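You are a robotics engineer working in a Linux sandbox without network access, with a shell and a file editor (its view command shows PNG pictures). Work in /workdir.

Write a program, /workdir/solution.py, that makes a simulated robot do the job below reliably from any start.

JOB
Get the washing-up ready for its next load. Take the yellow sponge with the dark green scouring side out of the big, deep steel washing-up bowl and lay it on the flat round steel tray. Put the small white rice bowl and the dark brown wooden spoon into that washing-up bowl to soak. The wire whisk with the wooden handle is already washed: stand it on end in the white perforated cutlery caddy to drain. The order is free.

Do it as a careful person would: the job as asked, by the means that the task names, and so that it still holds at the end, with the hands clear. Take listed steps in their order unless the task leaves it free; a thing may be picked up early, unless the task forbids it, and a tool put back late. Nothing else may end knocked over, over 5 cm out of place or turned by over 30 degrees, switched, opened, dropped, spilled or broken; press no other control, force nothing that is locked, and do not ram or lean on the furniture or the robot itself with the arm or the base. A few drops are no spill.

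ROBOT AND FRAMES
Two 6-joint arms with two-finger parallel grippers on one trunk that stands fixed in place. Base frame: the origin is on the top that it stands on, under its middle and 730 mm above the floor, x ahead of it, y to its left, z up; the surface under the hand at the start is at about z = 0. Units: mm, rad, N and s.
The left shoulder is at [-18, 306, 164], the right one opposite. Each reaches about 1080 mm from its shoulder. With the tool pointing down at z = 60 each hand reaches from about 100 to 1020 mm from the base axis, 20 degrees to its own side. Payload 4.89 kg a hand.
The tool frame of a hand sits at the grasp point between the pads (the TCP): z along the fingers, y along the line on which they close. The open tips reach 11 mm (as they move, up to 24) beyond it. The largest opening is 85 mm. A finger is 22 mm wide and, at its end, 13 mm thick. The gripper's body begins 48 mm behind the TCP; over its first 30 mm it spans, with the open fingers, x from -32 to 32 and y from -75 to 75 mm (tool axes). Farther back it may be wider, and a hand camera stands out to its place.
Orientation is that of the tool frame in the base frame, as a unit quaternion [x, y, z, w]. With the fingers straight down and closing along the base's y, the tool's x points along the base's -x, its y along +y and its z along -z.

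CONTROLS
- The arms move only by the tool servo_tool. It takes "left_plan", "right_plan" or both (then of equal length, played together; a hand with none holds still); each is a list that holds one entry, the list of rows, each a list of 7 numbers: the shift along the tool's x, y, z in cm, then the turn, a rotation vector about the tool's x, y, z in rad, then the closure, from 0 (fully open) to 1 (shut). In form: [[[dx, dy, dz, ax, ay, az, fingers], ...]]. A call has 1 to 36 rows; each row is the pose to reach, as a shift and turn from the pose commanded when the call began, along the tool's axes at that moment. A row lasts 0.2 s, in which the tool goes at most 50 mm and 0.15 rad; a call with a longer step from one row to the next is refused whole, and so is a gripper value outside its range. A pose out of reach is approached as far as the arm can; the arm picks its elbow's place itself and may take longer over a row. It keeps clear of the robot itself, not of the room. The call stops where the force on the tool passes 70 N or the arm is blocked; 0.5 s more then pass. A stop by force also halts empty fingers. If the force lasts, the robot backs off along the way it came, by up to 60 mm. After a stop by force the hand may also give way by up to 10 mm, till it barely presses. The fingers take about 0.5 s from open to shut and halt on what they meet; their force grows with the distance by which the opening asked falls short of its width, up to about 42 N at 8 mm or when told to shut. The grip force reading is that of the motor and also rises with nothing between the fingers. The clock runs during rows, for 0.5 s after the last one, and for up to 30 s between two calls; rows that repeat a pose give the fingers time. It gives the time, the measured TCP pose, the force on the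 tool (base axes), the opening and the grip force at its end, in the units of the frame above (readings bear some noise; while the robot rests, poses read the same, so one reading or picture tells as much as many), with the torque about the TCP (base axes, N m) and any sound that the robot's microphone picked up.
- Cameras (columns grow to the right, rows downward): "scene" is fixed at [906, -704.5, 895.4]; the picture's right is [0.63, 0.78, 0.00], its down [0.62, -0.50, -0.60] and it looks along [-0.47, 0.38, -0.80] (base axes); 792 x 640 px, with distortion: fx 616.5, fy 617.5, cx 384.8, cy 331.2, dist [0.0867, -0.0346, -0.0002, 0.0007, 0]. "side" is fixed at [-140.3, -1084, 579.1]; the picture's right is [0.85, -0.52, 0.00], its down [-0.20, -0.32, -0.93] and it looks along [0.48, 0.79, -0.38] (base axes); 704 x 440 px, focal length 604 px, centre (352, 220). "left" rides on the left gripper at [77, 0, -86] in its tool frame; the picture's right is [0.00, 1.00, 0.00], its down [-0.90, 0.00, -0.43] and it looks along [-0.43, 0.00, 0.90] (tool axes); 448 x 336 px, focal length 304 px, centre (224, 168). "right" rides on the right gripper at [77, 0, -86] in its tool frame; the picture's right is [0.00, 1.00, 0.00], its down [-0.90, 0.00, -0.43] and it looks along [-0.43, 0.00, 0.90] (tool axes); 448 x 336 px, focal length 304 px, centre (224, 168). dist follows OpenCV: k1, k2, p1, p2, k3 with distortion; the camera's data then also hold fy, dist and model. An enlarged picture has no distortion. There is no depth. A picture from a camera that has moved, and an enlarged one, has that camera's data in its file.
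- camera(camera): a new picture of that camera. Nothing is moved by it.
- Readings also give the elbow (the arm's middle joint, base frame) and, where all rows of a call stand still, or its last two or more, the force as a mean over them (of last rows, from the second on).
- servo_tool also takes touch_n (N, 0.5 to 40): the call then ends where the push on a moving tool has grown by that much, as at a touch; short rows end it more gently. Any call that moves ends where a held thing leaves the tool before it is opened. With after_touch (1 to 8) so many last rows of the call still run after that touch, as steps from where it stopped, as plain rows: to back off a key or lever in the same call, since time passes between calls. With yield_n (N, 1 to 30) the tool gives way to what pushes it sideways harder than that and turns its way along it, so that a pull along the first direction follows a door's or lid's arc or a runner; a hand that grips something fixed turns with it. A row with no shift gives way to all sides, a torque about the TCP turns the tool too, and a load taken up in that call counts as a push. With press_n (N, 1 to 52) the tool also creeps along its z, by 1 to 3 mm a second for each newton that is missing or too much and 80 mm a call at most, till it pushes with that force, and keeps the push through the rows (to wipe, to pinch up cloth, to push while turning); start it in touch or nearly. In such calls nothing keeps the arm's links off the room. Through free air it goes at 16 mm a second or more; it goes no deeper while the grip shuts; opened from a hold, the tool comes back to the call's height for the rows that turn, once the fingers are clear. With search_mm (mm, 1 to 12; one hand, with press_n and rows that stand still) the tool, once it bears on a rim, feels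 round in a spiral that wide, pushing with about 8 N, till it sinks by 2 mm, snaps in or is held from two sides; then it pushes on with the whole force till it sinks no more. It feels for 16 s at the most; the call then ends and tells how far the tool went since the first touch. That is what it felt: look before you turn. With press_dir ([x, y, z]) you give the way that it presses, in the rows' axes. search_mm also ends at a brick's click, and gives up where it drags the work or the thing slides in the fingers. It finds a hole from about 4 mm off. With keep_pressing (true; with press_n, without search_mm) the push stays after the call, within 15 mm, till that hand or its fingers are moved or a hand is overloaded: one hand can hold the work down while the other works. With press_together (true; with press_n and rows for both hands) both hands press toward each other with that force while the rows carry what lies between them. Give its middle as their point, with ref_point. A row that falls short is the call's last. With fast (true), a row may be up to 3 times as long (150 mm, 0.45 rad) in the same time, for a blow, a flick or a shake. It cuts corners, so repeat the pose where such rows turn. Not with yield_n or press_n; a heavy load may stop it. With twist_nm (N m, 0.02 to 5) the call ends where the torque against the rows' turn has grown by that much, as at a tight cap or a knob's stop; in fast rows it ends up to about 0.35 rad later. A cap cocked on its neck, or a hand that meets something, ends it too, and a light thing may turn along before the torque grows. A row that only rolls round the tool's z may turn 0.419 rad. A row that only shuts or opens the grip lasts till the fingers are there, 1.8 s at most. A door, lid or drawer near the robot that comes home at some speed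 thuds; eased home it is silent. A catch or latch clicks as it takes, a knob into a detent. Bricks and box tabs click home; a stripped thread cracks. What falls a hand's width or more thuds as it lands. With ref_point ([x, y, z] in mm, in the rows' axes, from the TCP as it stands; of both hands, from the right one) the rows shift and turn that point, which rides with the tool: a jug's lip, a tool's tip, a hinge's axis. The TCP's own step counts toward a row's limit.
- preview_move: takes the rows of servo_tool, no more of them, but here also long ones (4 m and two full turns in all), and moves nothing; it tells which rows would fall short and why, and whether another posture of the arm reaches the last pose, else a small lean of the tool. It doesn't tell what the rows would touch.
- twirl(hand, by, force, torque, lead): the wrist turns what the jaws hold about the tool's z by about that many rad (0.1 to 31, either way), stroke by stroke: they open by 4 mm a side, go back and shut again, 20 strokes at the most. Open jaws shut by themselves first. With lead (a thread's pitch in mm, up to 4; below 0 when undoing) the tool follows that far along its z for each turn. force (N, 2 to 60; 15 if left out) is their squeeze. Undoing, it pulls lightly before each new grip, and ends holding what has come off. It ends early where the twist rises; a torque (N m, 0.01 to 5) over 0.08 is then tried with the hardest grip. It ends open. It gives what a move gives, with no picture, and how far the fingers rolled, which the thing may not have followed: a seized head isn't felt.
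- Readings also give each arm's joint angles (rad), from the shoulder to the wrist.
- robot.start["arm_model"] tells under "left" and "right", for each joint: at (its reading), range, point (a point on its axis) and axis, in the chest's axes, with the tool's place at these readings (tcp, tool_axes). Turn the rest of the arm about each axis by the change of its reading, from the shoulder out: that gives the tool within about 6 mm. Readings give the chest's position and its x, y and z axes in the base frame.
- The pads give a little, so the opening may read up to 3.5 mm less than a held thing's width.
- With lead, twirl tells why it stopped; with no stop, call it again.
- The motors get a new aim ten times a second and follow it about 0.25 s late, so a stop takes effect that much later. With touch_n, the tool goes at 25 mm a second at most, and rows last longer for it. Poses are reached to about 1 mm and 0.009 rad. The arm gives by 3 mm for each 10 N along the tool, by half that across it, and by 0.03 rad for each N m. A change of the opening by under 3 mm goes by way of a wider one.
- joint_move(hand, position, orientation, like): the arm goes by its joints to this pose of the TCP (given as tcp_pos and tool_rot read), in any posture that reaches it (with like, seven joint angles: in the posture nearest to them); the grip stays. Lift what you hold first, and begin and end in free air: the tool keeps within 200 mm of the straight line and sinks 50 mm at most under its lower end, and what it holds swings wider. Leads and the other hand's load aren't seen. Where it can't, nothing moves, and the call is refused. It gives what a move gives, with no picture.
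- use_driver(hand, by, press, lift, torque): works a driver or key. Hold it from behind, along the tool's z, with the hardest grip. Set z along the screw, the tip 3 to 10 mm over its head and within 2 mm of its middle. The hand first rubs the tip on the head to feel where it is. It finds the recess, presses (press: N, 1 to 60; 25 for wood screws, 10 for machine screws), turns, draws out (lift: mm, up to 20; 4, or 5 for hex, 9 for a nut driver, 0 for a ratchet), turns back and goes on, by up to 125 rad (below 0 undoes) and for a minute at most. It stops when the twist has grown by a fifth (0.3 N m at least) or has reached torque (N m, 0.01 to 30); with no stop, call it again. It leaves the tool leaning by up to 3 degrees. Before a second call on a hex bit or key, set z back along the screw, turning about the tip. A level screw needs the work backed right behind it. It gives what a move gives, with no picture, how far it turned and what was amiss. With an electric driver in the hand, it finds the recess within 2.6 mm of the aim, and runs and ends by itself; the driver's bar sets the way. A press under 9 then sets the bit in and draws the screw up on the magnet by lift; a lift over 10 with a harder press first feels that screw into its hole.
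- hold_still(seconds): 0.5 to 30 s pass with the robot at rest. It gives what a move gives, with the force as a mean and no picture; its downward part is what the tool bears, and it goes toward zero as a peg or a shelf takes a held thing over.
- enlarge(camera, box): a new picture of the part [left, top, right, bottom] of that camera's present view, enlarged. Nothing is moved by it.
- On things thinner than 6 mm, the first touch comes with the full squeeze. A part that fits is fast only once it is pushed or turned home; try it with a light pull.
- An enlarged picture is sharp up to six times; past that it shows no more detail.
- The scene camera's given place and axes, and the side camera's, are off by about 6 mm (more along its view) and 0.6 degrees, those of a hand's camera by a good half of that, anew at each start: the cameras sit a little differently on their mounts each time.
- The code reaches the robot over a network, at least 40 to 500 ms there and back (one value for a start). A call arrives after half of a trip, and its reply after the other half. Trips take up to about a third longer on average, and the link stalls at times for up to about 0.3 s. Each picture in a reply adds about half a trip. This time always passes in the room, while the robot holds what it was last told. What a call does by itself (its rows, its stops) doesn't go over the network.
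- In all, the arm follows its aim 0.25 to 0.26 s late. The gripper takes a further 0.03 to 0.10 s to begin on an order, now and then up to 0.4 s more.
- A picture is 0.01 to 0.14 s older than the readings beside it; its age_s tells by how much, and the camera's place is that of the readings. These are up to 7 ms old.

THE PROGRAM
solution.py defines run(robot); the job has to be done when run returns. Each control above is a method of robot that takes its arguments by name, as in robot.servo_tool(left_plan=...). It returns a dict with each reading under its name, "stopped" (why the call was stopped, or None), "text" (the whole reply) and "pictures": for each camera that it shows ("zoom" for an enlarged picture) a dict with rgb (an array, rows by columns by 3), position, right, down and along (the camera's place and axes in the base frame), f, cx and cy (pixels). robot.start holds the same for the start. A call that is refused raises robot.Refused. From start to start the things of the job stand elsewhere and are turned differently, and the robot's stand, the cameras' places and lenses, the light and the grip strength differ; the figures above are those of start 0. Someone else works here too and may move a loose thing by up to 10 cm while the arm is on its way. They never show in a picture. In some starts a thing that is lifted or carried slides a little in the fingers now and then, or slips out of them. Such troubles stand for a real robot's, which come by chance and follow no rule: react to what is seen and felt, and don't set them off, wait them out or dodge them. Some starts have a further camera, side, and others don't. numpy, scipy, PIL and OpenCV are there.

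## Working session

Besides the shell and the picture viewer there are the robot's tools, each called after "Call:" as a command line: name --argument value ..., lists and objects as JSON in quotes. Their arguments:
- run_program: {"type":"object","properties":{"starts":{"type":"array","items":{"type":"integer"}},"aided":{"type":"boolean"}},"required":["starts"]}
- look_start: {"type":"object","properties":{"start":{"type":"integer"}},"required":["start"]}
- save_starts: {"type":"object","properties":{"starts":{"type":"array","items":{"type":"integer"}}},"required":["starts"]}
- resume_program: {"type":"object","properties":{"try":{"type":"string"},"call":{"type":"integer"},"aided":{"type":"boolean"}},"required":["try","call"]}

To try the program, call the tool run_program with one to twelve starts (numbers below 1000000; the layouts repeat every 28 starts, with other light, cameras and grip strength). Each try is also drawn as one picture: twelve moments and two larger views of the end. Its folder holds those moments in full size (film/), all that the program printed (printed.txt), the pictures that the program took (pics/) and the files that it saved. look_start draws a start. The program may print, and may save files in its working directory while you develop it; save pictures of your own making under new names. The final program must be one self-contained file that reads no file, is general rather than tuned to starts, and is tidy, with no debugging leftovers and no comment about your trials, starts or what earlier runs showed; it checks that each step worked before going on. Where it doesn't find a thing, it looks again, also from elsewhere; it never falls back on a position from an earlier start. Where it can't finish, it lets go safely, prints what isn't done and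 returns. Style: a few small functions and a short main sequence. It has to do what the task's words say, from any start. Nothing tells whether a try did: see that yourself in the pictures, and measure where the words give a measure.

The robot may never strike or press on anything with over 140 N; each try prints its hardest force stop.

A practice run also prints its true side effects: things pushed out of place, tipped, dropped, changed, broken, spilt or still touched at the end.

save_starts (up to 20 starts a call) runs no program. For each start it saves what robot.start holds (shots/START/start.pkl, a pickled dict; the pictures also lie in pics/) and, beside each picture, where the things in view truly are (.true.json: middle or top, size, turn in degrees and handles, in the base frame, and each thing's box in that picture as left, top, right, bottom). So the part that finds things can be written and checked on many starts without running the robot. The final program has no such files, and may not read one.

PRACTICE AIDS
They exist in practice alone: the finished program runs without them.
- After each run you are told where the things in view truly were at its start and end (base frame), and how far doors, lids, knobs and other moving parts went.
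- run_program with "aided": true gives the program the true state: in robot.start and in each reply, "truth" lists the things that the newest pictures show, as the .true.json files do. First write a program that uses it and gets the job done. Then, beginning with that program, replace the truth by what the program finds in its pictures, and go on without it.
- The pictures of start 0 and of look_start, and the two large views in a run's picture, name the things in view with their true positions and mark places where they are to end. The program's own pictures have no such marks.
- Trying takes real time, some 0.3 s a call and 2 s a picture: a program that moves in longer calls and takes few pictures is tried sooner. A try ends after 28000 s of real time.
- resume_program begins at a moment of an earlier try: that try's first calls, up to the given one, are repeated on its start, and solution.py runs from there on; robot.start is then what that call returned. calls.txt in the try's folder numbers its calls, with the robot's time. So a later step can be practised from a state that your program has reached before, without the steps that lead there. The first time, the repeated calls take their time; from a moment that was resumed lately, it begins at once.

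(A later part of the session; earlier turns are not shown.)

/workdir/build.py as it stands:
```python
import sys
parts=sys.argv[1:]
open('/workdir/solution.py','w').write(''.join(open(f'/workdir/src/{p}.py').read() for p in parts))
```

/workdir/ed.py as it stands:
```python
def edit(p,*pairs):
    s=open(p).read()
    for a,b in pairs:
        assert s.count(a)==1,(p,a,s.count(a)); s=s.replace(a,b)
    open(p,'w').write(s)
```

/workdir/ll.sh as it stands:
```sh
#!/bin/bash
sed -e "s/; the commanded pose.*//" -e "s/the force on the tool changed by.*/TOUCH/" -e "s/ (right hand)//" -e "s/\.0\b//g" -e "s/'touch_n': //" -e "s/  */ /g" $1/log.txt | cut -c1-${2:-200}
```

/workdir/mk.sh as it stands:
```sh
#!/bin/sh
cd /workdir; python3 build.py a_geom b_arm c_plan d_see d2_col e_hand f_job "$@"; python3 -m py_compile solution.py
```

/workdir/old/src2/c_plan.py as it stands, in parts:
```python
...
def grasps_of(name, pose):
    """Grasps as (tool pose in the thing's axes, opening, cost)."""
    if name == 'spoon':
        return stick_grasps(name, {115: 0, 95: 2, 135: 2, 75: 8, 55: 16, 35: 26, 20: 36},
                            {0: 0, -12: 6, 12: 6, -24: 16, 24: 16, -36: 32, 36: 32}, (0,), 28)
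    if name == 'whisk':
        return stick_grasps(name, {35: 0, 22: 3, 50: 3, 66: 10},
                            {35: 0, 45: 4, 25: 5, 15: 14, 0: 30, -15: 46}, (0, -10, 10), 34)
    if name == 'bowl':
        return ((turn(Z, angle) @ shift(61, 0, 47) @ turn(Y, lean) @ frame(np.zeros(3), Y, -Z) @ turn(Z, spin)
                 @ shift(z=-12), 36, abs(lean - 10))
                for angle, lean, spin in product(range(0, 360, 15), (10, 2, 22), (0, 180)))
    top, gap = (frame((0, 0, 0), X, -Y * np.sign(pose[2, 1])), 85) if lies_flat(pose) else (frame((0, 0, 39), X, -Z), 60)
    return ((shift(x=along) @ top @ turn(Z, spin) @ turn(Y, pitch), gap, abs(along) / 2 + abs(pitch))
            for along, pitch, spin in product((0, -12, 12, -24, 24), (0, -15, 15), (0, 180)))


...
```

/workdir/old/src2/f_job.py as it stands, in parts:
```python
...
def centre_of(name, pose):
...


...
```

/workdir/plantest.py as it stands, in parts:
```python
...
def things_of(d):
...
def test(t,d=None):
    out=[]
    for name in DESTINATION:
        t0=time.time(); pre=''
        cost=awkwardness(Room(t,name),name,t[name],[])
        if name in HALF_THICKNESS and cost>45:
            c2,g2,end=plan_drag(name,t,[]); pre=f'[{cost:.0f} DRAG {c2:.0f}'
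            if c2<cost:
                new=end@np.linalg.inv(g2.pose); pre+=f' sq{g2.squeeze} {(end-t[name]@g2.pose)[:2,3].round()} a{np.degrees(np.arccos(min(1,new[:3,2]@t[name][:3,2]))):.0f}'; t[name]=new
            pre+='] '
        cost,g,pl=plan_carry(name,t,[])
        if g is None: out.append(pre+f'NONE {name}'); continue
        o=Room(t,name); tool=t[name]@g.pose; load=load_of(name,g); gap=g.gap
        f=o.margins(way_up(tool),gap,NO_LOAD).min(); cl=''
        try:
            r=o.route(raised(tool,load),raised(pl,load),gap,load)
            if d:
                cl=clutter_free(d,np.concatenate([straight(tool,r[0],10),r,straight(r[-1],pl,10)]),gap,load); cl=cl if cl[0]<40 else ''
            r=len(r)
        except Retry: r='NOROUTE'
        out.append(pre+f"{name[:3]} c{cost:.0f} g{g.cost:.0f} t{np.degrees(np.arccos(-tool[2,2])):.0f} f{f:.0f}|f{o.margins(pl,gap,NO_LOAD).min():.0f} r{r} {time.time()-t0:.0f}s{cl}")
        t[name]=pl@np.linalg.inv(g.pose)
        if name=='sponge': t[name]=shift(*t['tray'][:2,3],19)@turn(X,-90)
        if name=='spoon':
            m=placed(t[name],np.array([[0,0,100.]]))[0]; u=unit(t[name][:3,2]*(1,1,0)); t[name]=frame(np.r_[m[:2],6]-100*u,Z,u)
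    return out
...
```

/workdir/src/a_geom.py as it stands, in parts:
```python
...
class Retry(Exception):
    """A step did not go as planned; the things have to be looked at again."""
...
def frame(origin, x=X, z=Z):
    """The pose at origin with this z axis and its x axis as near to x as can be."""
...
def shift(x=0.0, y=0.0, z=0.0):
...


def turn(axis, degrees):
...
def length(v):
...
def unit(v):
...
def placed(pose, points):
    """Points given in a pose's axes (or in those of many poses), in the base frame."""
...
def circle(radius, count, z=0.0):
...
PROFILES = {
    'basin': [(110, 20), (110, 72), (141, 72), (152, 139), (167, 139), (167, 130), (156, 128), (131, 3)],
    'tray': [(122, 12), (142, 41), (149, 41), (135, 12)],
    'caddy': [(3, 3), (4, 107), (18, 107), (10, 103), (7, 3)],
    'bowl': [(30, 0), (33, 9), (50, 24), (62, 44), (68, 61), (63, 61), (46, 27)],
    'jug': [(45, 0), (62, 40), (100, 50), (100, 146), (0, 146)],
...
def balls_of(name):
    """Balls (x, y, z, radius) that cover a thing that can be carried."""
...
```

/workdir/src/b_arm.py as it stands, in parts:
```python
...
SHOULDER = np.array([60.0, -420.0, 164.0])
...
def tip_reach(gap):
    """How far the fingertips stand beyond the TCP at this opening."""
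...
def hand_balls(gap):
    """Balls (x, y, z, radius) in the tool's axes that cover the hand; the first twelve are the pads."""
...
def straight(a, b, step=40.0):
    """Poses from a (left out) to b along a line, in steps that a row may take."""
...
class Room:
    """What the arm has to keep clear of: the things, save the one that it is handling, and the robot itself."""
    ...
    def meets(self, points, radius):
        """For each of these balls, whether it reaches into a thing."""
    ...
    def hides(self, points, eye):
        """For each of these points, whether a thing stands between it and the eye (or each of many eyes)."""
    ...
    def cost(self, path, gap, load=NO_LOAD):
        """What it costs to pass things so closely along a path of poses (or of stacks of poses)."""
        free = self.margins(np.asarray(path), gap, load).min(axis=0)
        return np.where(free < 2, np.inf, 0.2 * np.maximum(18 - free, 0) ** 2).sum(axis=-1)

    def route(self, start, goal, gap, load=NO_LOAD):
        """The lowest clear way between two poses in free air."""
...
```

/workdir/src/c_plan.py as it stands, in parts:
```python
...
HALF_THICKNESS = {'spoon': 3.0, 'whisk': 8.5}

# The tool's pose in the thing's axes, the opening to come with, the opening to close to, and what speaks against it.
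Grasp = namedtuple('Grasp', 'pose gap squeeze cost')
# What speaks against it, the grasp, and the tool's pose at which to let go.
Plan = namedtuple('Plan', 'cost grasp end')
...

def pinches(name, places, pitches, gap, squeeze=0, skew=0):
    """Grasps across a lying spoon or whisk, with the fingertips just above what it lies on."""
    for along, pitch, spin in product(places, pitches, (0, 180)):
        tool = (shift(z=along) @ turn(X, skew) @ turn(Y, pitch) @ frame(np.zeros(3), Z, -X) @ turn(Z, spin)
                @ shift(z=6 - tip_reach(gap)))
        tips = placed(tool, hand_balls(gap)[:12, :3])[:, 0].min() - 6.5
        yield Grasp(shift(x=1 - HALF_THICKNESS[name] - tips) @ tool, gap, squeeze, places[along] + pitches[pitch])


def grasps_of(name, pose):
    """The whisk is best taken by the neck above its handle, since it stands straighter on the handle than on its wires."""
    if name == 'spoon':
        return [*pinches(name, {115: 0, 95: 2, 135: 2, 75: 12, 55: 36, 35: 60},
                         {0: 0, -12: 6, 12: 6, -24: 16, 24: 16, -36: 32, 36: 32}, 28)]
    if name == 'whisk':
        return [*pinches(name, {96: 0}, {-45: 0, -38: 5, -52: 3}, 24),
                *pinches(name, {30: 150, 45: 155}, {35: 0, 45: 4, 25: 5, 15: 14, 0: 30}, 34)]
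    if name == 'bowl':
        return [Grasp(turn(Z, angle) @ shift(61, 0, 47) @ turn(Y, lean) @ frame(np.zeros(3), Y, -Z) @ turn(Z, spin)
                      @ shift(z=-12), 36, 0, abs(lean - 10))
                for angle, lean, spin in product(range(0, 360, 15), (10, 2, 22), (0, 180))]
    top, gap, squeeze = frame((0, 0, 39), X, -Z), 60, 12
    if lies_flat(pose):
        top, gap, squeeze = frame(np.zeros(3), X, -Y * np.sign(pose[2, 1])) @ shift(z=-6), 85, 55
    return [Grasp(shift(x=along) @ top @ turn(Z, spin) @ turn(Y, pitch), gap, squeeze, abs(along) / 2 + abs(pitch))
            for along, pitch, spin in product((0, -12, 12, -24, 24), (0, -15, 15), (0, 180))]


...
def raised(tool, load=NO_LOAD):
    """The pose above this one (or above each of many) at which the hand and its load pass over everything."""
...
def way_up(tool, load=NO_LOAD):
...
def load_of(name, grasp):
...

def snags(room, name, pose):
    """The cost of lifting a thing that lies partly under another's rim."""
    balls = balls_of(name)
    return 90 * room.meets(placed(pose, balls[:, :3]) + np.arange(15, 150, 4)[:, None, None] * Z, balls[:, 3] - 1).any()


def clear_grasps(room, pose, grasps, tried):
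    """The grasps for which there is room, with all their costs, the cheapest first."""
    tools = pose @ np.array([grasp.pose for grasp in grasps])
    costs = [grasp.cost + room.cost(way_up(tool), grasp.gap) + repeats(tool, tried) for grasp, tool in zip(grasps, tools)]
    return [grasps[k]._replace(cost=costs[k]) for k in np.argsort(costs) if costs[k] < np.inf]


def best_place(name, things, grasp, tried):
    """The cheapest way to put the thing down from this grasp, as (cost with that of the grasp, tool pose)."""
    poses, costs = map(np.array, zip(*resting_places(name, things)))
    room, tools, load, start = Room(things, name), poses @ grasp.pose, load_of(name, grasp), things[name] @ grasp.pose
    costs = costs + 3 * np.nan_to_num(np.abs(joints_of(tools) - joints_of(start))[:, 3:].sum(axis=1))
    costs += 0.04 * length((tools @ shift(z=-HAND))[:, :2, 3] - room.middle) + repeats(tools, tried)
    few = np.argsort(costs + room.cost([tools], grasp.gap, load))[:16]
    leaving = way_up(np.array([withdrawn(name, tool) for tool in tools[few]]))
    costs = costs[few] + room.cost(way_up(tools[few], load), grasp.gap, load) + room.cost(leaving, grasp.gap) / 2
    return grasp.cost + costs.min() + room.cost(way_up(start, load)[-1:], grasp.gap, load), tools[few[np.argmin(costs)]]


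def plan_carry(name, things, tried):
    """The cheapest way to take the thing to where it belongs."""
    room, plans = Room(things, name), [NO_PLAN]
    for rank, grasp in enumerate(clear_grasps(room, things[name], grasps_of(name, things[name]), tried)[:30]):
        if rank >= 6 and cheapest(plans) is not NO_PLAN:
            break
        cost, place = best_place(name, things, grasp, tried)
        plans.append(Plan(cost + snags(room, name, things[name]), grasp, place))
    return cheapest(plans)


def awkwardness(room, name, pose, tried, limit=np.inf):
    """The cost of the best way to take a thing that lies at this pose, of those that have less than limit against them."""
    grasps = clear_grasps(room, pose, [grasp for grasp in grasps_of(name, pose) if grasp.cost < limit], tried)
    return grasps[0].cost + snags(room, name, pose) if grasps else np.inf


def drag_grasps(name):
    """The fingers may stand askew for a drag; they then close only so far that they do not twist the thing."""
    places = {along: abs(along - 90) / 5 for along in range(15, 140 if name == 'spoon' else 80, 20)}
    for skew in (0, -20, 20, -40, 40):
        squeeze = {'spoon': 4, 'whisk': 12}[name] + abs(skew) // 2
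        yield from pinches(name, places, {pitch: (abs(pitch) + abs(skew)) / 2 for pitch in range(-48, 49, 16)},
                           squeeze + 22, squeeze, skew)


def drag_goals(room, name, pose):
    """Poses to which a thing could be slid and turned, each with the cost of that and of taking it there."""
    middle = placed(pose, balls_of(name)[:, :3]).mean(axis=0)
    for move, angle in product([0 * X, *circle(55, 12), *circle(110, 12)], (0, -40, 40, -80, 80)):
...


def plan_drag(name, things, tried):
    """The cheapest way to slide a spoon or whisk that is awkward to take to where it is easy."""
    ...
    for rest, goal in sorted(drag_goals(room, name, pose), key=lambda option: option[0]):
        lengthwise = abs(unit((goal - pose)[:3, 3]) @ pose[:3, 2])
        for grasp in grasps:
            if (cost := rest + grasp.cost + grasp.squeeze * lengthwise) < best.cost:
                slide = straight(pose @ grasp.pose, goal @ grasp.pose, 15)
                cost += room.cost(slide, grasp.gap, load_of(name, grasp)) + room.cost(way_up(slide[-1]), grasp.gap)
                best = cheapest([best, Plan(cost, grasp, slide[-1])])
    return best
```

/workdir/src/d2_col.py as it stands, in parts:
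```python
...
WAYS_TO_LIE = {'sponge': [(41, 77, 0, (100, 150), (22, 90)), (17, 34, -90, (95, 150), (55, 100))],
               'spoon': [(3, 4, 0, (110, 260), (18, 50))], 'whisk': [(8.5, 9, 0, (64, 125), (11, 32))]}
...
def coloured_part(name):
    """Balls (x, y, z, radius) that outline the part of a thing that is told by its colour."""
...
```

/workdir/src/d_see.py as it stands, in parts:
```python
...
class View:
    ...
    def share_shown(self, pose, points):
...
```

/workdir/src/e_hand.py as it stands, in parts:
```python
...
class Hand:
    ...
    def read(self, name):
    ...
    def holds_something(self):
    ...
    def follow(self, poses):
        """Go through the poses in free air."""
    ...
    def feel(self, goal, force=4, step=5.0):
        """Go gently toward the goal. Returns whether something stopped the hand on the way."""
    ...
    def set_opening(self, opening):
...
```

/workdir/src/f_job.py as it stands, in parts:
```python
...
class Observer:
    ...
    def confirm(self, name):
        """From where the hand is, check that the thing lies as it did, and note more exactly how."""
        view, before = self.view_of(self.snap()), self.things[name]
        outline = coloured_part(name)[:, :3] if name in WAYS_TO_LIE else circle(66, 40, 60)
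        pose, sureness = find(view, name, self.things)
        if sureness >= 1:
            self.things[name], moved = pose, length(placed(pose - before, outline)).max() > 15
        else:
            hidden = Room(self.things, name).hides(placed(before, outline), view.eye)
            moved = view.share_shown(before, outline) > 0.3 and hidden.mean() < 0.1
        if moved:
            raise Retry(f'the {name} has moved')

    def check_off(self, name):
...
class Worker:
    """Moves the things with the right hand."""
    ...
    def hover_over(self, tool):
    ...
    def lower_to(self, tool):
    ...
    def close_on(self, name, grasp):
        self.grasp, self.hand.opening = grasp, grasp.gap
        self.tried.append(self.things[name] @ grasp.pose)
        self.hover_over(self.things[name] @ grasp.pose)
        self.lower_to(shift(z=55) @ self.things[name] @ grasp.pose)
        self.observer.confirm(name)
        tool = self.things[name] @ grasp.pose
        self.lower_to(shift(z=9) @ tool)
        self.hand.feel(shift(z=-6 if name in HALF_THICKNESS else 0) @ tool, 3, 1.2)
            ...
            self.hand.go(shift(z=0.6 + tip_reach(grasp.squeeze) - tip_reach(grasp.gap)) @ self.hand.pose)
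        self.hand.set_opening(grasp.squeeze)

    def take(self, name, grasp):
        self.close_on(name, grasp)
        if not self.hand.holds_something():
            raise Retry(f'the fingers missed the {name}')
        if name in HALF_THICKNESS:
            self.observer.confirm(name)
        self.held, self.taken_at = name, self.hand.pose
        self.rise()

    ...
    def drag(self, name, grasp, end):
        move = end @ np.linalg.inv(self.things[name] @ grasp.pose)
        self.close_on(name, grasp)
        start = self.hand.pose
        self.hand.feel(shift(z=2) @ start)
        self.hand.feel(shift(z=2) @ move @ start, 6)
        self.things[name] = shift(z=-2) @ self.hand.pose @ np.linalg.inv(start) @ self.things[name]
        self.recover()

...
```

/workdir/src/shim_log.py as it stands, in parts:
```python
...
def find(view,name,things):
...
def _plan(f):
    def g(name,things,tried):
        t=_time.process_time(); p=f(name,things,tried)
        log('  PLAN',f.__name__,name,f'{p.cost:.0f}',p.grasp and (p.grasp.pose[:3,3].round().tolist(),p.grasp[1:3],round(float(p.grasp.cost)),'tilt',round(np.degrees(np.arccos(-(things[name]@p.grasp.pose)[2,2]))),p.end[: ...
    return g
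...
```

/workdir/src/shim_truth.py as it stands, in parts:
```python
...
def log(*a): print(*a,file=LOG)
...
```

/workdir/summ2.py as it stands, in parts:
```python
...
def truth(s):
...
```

View /tmp/m.png

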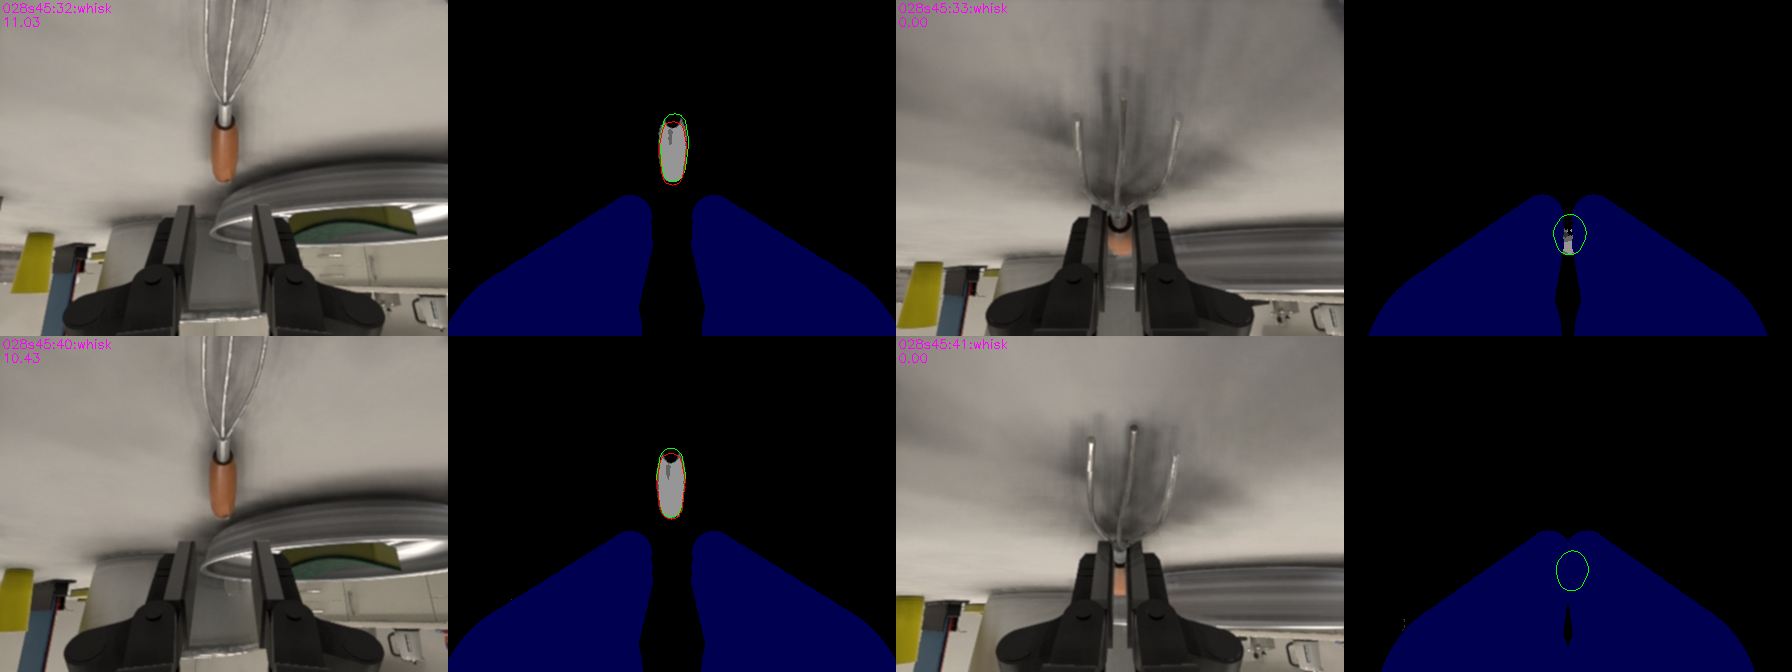

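```bash
cd /workdir; export OMP_NUM_THREADS=1 OPENBLAS_NUM_THREADS=1; ./ll.sh runs/028_start45 170 | grep -v "see \(basin\|tray\|caddy\|bowl\|whisk\)" | awk '/drag spoon/{p++} p>=1&&p<=2' | grep -v "gap 8[45]" | head -44; python3 lk.py 028s45:14 028s45:15 028s45:17 028s45:19
```

```text
 PLAN plan_drag spoon 117 ([20, -5, 49], (46, 24), 44, 'tilt', 32, [16, -150, 23]) 9.8s
== drag spoon
 125.9 17 [60.8, -246, 192.8] F [0.4, 0, 0.8] gap 46.6 0 
 131.2 23 {4} [61.5, -245.1, 77.6] F [1.5, 0, -0.1] gap 46.6 0.1 
== confirm spoon
 PIC 14 [ 75. -261. 191.] mount [1 0 4]
 see spoon 14.4 [109, -256, 3] yaw -5
 134.5 10 {4} [61.9, -247.2, 31.3] F [-0.2, -0.2, 0.1] gap 46.6 0 
 137.1 12 {3} [62.1, -246.5, 24.1] F [0.7, 0.2, 1] gap 46.6 0 stopped in row 9: TOUCH
 138.2 2 [62.1, -246.4, 26.9] F [0.3, -0.3, 0.6] gap 46.6 0 
 139.8 3 [62.2, -246.4, 26.9] F [-0.3, 0.2, -0.1] gap 24.2 0 
 140.7 1 {4} [60.3, -246.4, 29.2] F [-0.2, -0.5, -0.1] gap 24.2 0 
 142.9 22 {6} [51.4, -224.3, 30] F [0.1, -0.2, -0.8] gap 24.2 0 stopped in row 7: TOUCH
== recover
 144.4 3 [51.4, -224.4, 30] F [-0.4, -0.8, 0] gap 46.5 0.1 
 147.2 10 [51.4, -224.9, 193.7] F [-0.4, -0.7, 0.7] gap 46.5 0.1 
== advance spoon 1
== locate basin
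 PIC 15 [ 593. -409. 452.] mount [1 0 3]
== locate spoon
 PIC 16 [ 93. -246. 323.] mount [1 0 4]
 see spoon 15.5 [105, -239, 3] yaw -11
```

View /tmp/m.png

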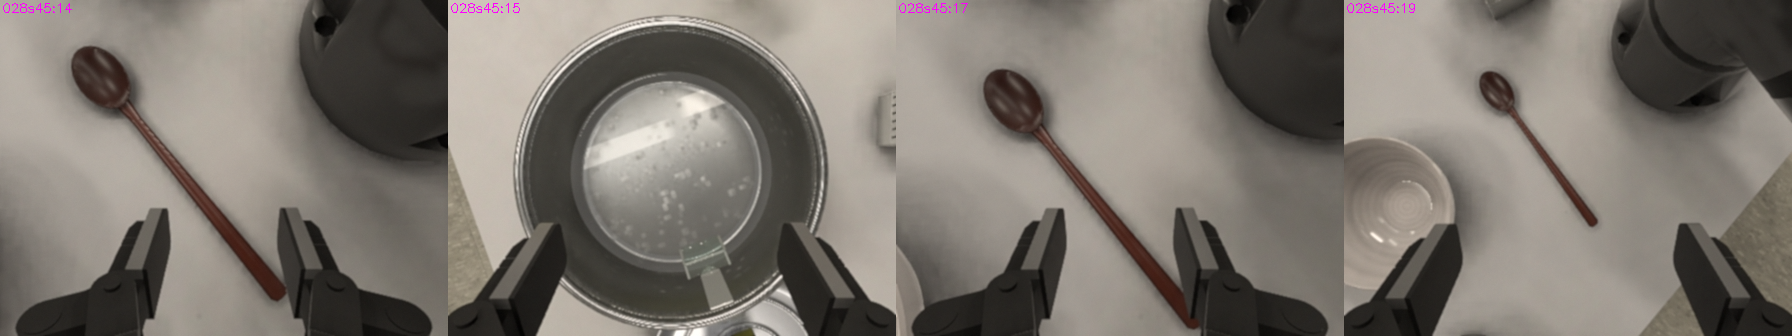

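```bash
cd /workdir; python3 - <<'E'
from ed import edit
edit('src/c_plan.py',
("""# The tool's pose in the thing's axes, the opening to come with, the opening to close to, and what speaks against it.
Grasp = namedtuple('Grasp', 'pose gap squeeze cost')
""","""# The tool's pose in the axes of the held thing, the opening to come with, what speaks against it, the opening to
# close to, and how the closing fingers move the thing.
Grasp = namedtuple('Grasp', 'pose gap cost squeeze twist', defaults=(0, np.eye(4)))
"""),
('''def pinches(name, places, pitches, gap, squeeze=0, skew=0):
    """Grasps across a lying spoon or whisk, with the fingertips just above what it lies on."""
    for along, pitch, spin in product(places, pitches, (0, 180)):
        tool = (shift(z=along) @ turn(X, skew) @ turn(Y, pitch) @ frame(np.zeros(3), Z, -X) @ turn(Z, spin)
                @ shift(z=6 - tip_reach(gap)))
        tips = placed(tool, hand_balls(gap)[:12, :3])[:, 0].min() - 6.5
        yield Grasp(shift(x=1 - HALF_THICKNESS[name] - tips) @ tool, gap, squeeze, places[along] + pitches[pitch])
''','''def tool_for(grasp, pose):
    """Where the tool has to be to close on a thing that lies at this pose."""
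    return pose @ grasp.twist @ grasp.pose


def pinches(name, places, pitches, gap, skew=0):
    """Grasps across a lying spoon or whisk, with the fingertips just above what it lies on.
    The places along it and the pitches of the hand each come with their cost."""
    for along, pitch, spin in product(places, pitches, (0, 180)):
        tool = shift(z=along) @ turn(Y, pitch) @ frame(np.zeros(3), Z, -X) @ turn(Z, spin) @ shift(z=6 - tip_reach(gap))
        tips = placed(tool, hand_balls(gap)[:12, :3])[:, 0].min() - 6.5
        yield Grasp(shift(x=1 - HALF_THICKNESS[name] - tips) @ tool, gap, places[along] + pitches[pitch] + abs(skew) / 2,
                    twist=shift(z=along) @ turn(X, skew) @ shift(z=-along))
'''),
("@ shift(z=-12), 36, 0, abs(lean - 10))","@ shift(z=-12), 36, abs(lean - 10))"),
("gap, squeeze, abs(along) / 2 + abs(pitch))","gap, abs(along) / 2 + abs(pitch), squeeze)"),
("""    tools = pose @ np.array([grasp.pose for grasp in grasps])
""","""    tools = [tool_for(grasp, pose) for grasp in grasps]
"""),
('''    """The fingers may stand askew for a drag; they then close only so far that they do not twist the thing."""
''','''    """Grasps for a drag, for which the fingers may also come down askew."""
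'''),
("""    for skew in (0, -20, 20, -40, 40):
        squeeze = {'spoon': 4, 'whisk': 12}[name] + abs(skew) // 2
        yield from pinches(name, places, {pitch: (abs(pitch) + abs(skew)) / 2 for pitch in range(-48, 49, 16)},
                           squeeze + 22, squeeze, skew)
""","""    pitches = {pitch: abs(pitch) / 2 for pitch in range(-48, 49, 16)}
    for skew in (0, -20, 20, -40, 40):
        yield from pinches(name, places, pitches, (26 if name == 'spoon' else 34) + abs(skew) // 2, skew)
"""),
("""        lengthwise = abs(unit((goal - pose)[:3, 3]) @ pose[:3, 2])
        for grasp in grasps:
            if (cost := rest + grasp.cost + grasp.squeeze * lengthwise) < best.cost:
                slide = straight(pose @ grasp.pose, goal @ grasp.pose, 15)
""","""        for grasp in grasps:
            if (cost := rest + grasp.cost) < best.cost:
                slide = np.insert(straight(tool_for(grasp, pose), goal @ grasp.pose, 15), 0, tool_for(grasp, pose), 0)[not grasp.twist[1, 2]:]
"""))
edit('src/c_plan.py',
("np.insert(straight(tool_for(grasp, pose), goal @ grasp.pose, 15), 0, tool_for(grasp, pose), 0)[not grasp.twist[1, 2]:]","straight(tool_for(grasp, pose), goal @ grasp.pose, 12)"))
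edit('src/f_job.py',
("""        self.tried.append(self.things[name] @ grasp.pose)
        self.hover_over(self.things[name] @ grasp.pose)
        self.lower_to(shift(z=55) @ self.things[name] @ grasp.pose)
        self.observer.confirm(name)
        tool = self.things[name] @ grasp.pose
""","""        tool = tool_for(grasp, self.things[name])
        self.tried.append(tool)
        self.hover_over(tool)
        self.lower_to(shift(z=55) @ tool)
        self.observer.confirm(name)
        tool = tool_for(grasp, self.things[name])
"""),
("""        self.hand.set_opening(grasp.squeeze)

    def take(self, name, grasp):
        self.close_on(name, grasp)
        if not self.hand.holds_something():
            raise Retry(f'the fingers missed the {name}')
""","""        self.hand.set_opening(grasp.squeeze)
        if not self.hand.holds_something():
            raise Retry(f'the fingers missed the {name}')

    def take(self, name, grasp):
        self.close_on(name, grasp)
"""),
("""        move = end @ np.linalg.inv(self.things[name] @ grasp.pose)
        self.close_on(name, grasp)
        start = self.hand.pose
        self.hand.feel(shift(z=2) @ start)
        self.hand.feel(shift(z=2) @ move @ start, 6)
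        self.things[name] = shift(z=-2) @ self.hand.pose @ np.linalg.inv(start) @ self.things[name]
""","""        self.close_on(name, grasp)
        self.hand.feel(shift(z=2) @ self.hand.pose)
        self.hand.feel(shift(z=(self.hand.pose - end)[2, 3]) @ end, 6)
        self.things[name] = shift(z=(end - self.hand.pose)[2, 3]) @ self.hand.pose @ np.linalg.inv(grasp.pose)
"""),
("""        outline = coloured_part(name)[:, :3] if name in WAYS_TO_LIE else circle(66, 40, 60)
        pose, sureness = find(view, name, self.things)
        if sureness >= 1:
            self.things[name], moved = pose, length(placed(pose - before, outline)).max() > 15
        else:
            hidden = Room(self.things, name).hides(placed(before, outline), view.eye)
            moved = view.share_shown(before, outline) > 0.3 and hidden.mean() < 0.1
        if moved:
            raise Retry(f'the {name} has moved')
""","""        points = coloured_part(name)[:, :3] if name in WAYS_TO_LIE else circle(66, 40, 60)
        pose, sureness = find(view, name, self.things)
        if sureness < 1:
            hidden = Room(self.things, name).hides(placed(before, points), view.eye).any()
            moved = not hidden and view.share_shown(before, np.vstack([points - 9 * Y, points + 9 * Y])) > 0.3
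        else:
            moved = length(placed(pose - before, points)).max() > 15
            if moved or unit(view.eye - centre_of(name, pose))[2] > 0.6:
                self.things[name] = pose
        if moved:
            raise Retry(f'the {name} has moved')
"""),
('"""From where the hand is, check that the thing lies as it did, and note more exactly how."""','"""From where the hand is, check that the thing lies as it did; from a steep view, note more exactly how."""'))
edit('src/shim_log.py',("p.grasp[1:3],round","p.grasp.gap,'skew',round(np.degrees(np.arcsin(p.grasp.twist[2,1]))),round"))
edit('plantest.py',("f' sq{g2.squeeze} {(end-t[name]@g2.pose)[:2,3].round()}","f' sk{np.degrees(np.arcsin(g2.twist[2,1])):.0f} z{g2.pose[2,3]:.0f} {(end-tool_for(g2,t[name]))[:2,3].round()}"))
E
./mk.sh shim_log; export OMP_NUM_THREADS=1 OPENBLAS_NUM_THREADS=1; time python3 plantest.py 3 4 5 7 8 10 11 12 13 15 17 21 23 27 | cut -d';' -f2,3,4
```

```text
 spo c67 g18 t24 f28|f17 r13 3s ; bow c48 g0 t10 f27|f12 r32 4s ; [150 DRAG 17 sk0 z75 [  0. -55.] a0] whi c90 g5 t38 f20|f3 r23 6s(33, 'measuring jug')
 [inf DRAG 60 sk-40 z83 [90. 57.] a0] spo c43 g0 t0 f21|f15 r12 27s ; bow c48 g0 t10 f41|f12 r19 6s ; whi c37 g2 t45 f15|f8 r22 1s
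 spo c43 g2 t0 f38|f24 r14 3s ; bow c48 g0 t10 f35|f12 r30 4s ; [56 DRAG 64] whi c110 g56 t38 f2|f5 r31 6s
 spo c42 g0 t0 f38|f15 r11 2s ; bow c50 g0 t10 f44|f12 r20 3s ; [206 DRAG 13 sk0 z75 [-8. -3.] a40] whi c32 g0 t45 f19|f8 r24 6s
 spo c44 g2 t0 f38|f24 r17 3s ; bow c45 g0 t10 f55|f12 r17 6s ; [165 DRAG 19 sk0 z75 [-55.   0.] a0] whi c63 g6 t38 f15|f5 r20 6s
 spo c44 g2 t0 f38|f24 r14 3s ; bow c46 g0 t10 f54|f12 r12 3s ; [150 DRAG 53 sk0 z10 [-55.  95.] a0] whi c71 g10 t38 f13|f3 r21 6s
 spo c46 g2 t0 f15|f15 r17 2s ; bow c48 g0 t10 f29|f12 r18 3s ; [150 DRAG 22 sk0 z75 [-36.  45.] a40] whi c66 g0 t45 f20|f6 r22 5s
 spo c44 g2 t0 f38|f24 r14 3s ; bow c49 g0 t10 f19|f12 r34 3s ; [155 DRAG 32 sk0 z35 [-13.  18.] a40] whi c36 g0 t45 f20|f8 r21 6s
 [97 DRAG 66 sk0 z26 [110.   0.] a0] spo c49 g8 t12 f25|f26 r12 23s ; bow c47 g0 t10 f54|f12 r15 4s ; whi c87 g33 t38 f6|f5 r28 0s
 spo c48 g3 t0 f14|f15 r13 3s ; bow c48 g0 t10 f67|f12 r30 3s ; [183 DRAG 52 sk-20 z79 [-54.  95.] a0] whi c59 g5 t38 f20|f5 r20 7s
 [inf DRAG 81 sk-40 z47 [-35.  55.] a40] spo c60 g18 t24 f17|f35 r21 24s ; bow c48 g0 t10 f67|f12 r32 3s ; whi c35 g2 t45 f15|f8 r25 0s
 spo c45 g2 t0 f19|f24 r11 2s ; bow c48 g0 t10 f67|f12 r15 4s ; [150 DRAG 12 sk0 z75 [ 28. -48.] a0] whi c42 g0 t45 f24|f8 r53 7s
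 spo c45 g2 t0 f38|f24 r14 4s ; bow c50 g0 t10 f67|f12 r34 5s ; [161 DRAG 16 sk0 z55 [-48.  28.] a0] whi c35 g0 t45 f20|f8 r31 6s
 spo c44 g2 t0 f29|f24 r15 3s ; bow c49 g0 t10 f32|f12 r19 4s ; [150 DRAG 12 sk0 z75 [28. 48.] a0] whi c35 g0 t45 f22|f8 r23 6s
real	2m1.386s
user	3m12.413s
sys	0m2.998s
```

```bash
cd /workdir; python3 - <<'E'
from ed import edit
edit('src/b_arm.py',("0.2 * np.maximum(18 - free, 0) ** 2)","np.interp(free, (2, 6, 10, 14, 18), (85, 29, 13, 3, 0)))"))
E
./mk.sh shim_log; cat > movetest.py <<'E'
from plantest import *
def free(t,name):
    b=balls_of(name); P=placed(t[name],b[:,:3]); o=Room(t,name)
    if o.meets(P,b[:,3]+1).any(): return False
    for v,r in (('basin',128),('tray',120),('caddy',40),('bowl',30)):
        if v!=name and length((P-t[v][:3,3])[:,:2]).min()<r: return False
    return length((P-SHOULDER)[:,:2]).min()>95 and length(P[:,:2]).min()>60 and P[:,0].min()>-100
def one(a):
    s,name,seed=a; rng=np.random.default_rng([s,seed,len(name),ord(name[0])]); t0=things_of(truth(s))
    t0['sponge']=shift(*t0['tray'][:2,3],19)@turn(X,-90)
    if name!='spoon': t0['spoon']=shift(*t0['basin'][:2,3],5)@frame((-100,28,0),Z,X)
    if name=='whisk': t0['bowl']=shift(*t0['basin'][:2,3],5)@shift(0,-18)
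    for _ in range(100):
        t=dict(t0); c=placed(t[name],balls_of(name)[:,:3]).mean(0); an=rng.uniform(0,6.283); d=rng.uniform(55,100)*np.array([np.cos(an),np.sin(an),0])
        t[name]=shift(*c+d)@turn(Z,rng.uniform(-20,20))@shift(*-c)@t[name]
        if free(t,name): break
    out=f'{s} {name} {(c+d)[:2].round()} dir {np.degrees(np.arctan2(*t[name][1::-1,2])):.0f}:'
    for attempt in range(3):
        cost=awkwardness(Room(t,name),name,t[name],[])
        if name in HALF_THICKNESS and cost>45+10*attempt:
            c2,g2,end=plan_drag(name,t,[]); out+=f' [{cost:.0f} drag {c2:.0f}]'
            if c2<cost: t[name]=end@np.linalg.inv(g2.pose); continue
        break
    cost,g,pl=plan_carry(name,t,[])
    if g is None: return out+' NONE'
    load=load_of(name,g)
    try: Room(t,name).route(raised(t[name]@g.pose,load),raised(pl,load),g.gap,load)
    except Retry: return out+' NOROUTE'
    try: Room(t,None).route(frame((300,-300,230),-X,-Z),raised(t[name]@g.pose),g.gap)
    except Retry: return out+' NOROUTE-TO'
    return out+f' c{cost:.0f} g{g.cost:.0f}'+(' POOR' if g.cost>100 else '')
if __name__=='__main__':
    from multiprocessing import Pool
    with Pool(2) as p:
        for l in p.imap(one,[(s,n,k) for k in range(int(sys.argv[1])) for s in range(28) for n in ('spoon','bowl','whisk')]): print(l,flush=True)
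E
export OMP_NUM_THREADS=1 OPENBLAS_NUM_THREADS=1; nproc; time python3 movetest.py 2 > /tmp/mt.txt; wc -l /tmp/mt.txt; grep -c drag /tmp/mt.txt; grep "NO\|POOR" /tmp/mt.txt
```

```text
1
168 /tmp/mt.txt
36
4 spoon [ 137. -250.] dir 109: [inf drag inf] NONE
10 whisk [ 429. -444.] dir -84: [inf drag inf] NONE
18 whisk [433.  -1.] dir 91: [inf drag inf] NONE
4 spoon [ 132. -248.] dir 85: [inf drag inf] NONE
10 whisk [ 389. -454.] dir -80: [inf drag inf] NONE
11 whisk [ 376. -183.] dir -102: [inf drag inf] NONE
13 spoon [ 220. -338.] dir -173: NONE
18 whisk [427. -47.] dir 88: [inf drag inf] NONE
23 whisk [ 449. -134.] dir 75: [inf drag inf] NONE
real	5m59.606s
user	10m12.327s
sys	0m9.514s
```

```bash
cd /workdir; python3 - <<'E'
from ed import edit
s=open('src/c_plan.py').read()
a=s.index('def drag_grasps'); b=s.index('def drag_goals')
s=s[:a]+'''def drag_grasps(name):
    """Grasps for a drag, anywhere along the thing, for which the fingers may also come down askew."""
    radius, z = np.transpose(PROFILES[name])
    pitches = {pitch: abs(pitch) / 2 for pitch in range(-54, 55, 18)}
    for along, skew in product(range(12, z[-1] - 15, 21), (0, -20, 20, -38, 38, -52, 52)):
        width, slant = 2 * np.interp([along - 12, along, along + 12], z, radius).max(), np.radians(abs(skew))
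        gap = round(width / np.cos(slant) + 22 * np.tan(slant) + 14)
        yield from pinches(name, {along: abs(along - 70) / 5 + 40 * (along > 0.68 * z[-1])}, pitches, gap, skew)


'''+s[b:]
open('src/c_plan.py','w').write(s)
edit('src/c_plan.py',
('''def snags(room, name, pose):
    """The cost of lifting a thing that lies partly under another's rim."""
    balls = balls_of(name)
    return 90 * room.meets(placed(pose, balls[:, :3]) + np.arange(15, 150, 4)[:, None, None] * Z, balls[:, 3] - 1).any()
''','''def lift_cost(room, name, pose, grasp):
    """The cost of lifting a thing that lies partly under another's rim or would come close to the arm."""
    balls, load = balls_of(name), load_of(name, grasp)
    snags = room.meets(placed(pose, balls[:, :3]) + np.arange(15, 150, 4)[:, None, None] * Z, balls[:, 3] - 1).any()
    return 90 * snags + room.cost([raised(pose @ grasp.pose, load)], grasp.gap, load)
'''),
("grasp.cost + costs.min() + room.cost(way_up(start, load)[-1:], grasp.gap, load), tools","grasp.cost + costs.min(), tools"),
("cost + snags(room, name, things[name]), grasp","cost + lift_cost(room, name, things[name], grasp), grasp"),
("    return grasps[0].cost + snags(room, name, pose) if grasps else np.inf\n","    return min((grasp.cost + lift_cost(room, name, pose, grasp) for grasp in grasps[:3]), default=np.inf)\n"))
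edit('movetest.py',("for k in range(int(sys.argv[1])) for s in range(28) for n in ('spoon','bowl','whisk')])","for k in range(int(sys.argv[1]),int(sys.argv[2])) for s in (list(map(int,sys.argv[3:])) or range(28)) for n in ('spoon','whisk')])"))
E
./mk.sh shim_log; export OMP_NUM_THREADS=1 OPENBLAS_NUM_THREADS=1; time python3 movetest.py 0 2 4 10 11 13 18 23 | grep "drag\|NO"
```

```text
4 spoon [ 137. -250.] dir 109: [inf drag inf] NONE
10 whisk [ 429. -444.] dir -84: [inf drag inf] NONE
11 whisk [ 262. -136.] dir -97: [150 drag 11] c58 g12
13 spoon [  80. -236.] dir -170: [inf drag 88] c66 g15
18 whisk [433.  -1.] dir 91: [inf drag 32] c69 g7
23 spoon [ 346. -239.] dir -98: [71 drag 31] c46 g2
4 spoon [ 132. -248.] dir 85: [inf drag 95] c60 g8
10 whisk [ 389. -454.] dir -80: [inf drag inf] NONE
11 whisk [ 376. -183.] dir -102: [inf drag 87] c67 g0
13 spoon [ 220. -338.] dir -173: [inf drag 26] c48 g7
18 whisk [427. -47.] dir 88: [inf drag 80] c67 g5
23 whisk [ 449. -134.] dir 75: [inf drag inf] NONE
real	1m58.515s
user	3m7.478s
sys	0m0.912s
```

```bash
cd /workdir; cat > src/shim_drop.py <<'E'

DROPPED=set(); _put0=Worker.put
def _put(self,place):
    if self.held in DROPPED: return _put0(self,place)
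    DROPPED.add(self.held); load=load_of(self.held,self.grasp)
    way=Room(self.things,self.held).route(self.hand.pose,raised(place,load),self.grasp.gap,load)
    share=np.random.default_rng(int(abs(place[0,3])*1000)).uniform(0.1,0.8)
    self.hand.follow(way[:int(len(way)*share)+1]); log('** DROP',self.held,round(share,2),self.hand.read('tcp_pos'))
    self.hand.set_opening(self.grasp.gap+10)
    raise Retry('test drop')
Worker.put=_put
E
./mk.sh shim_log shim_drop; grep -l "sponge: " runs/0{18,19,23,27,28}*/printed.txt
```

```text
runs/018_start1/printed.txt
runs/019_start3/printed.txt
```

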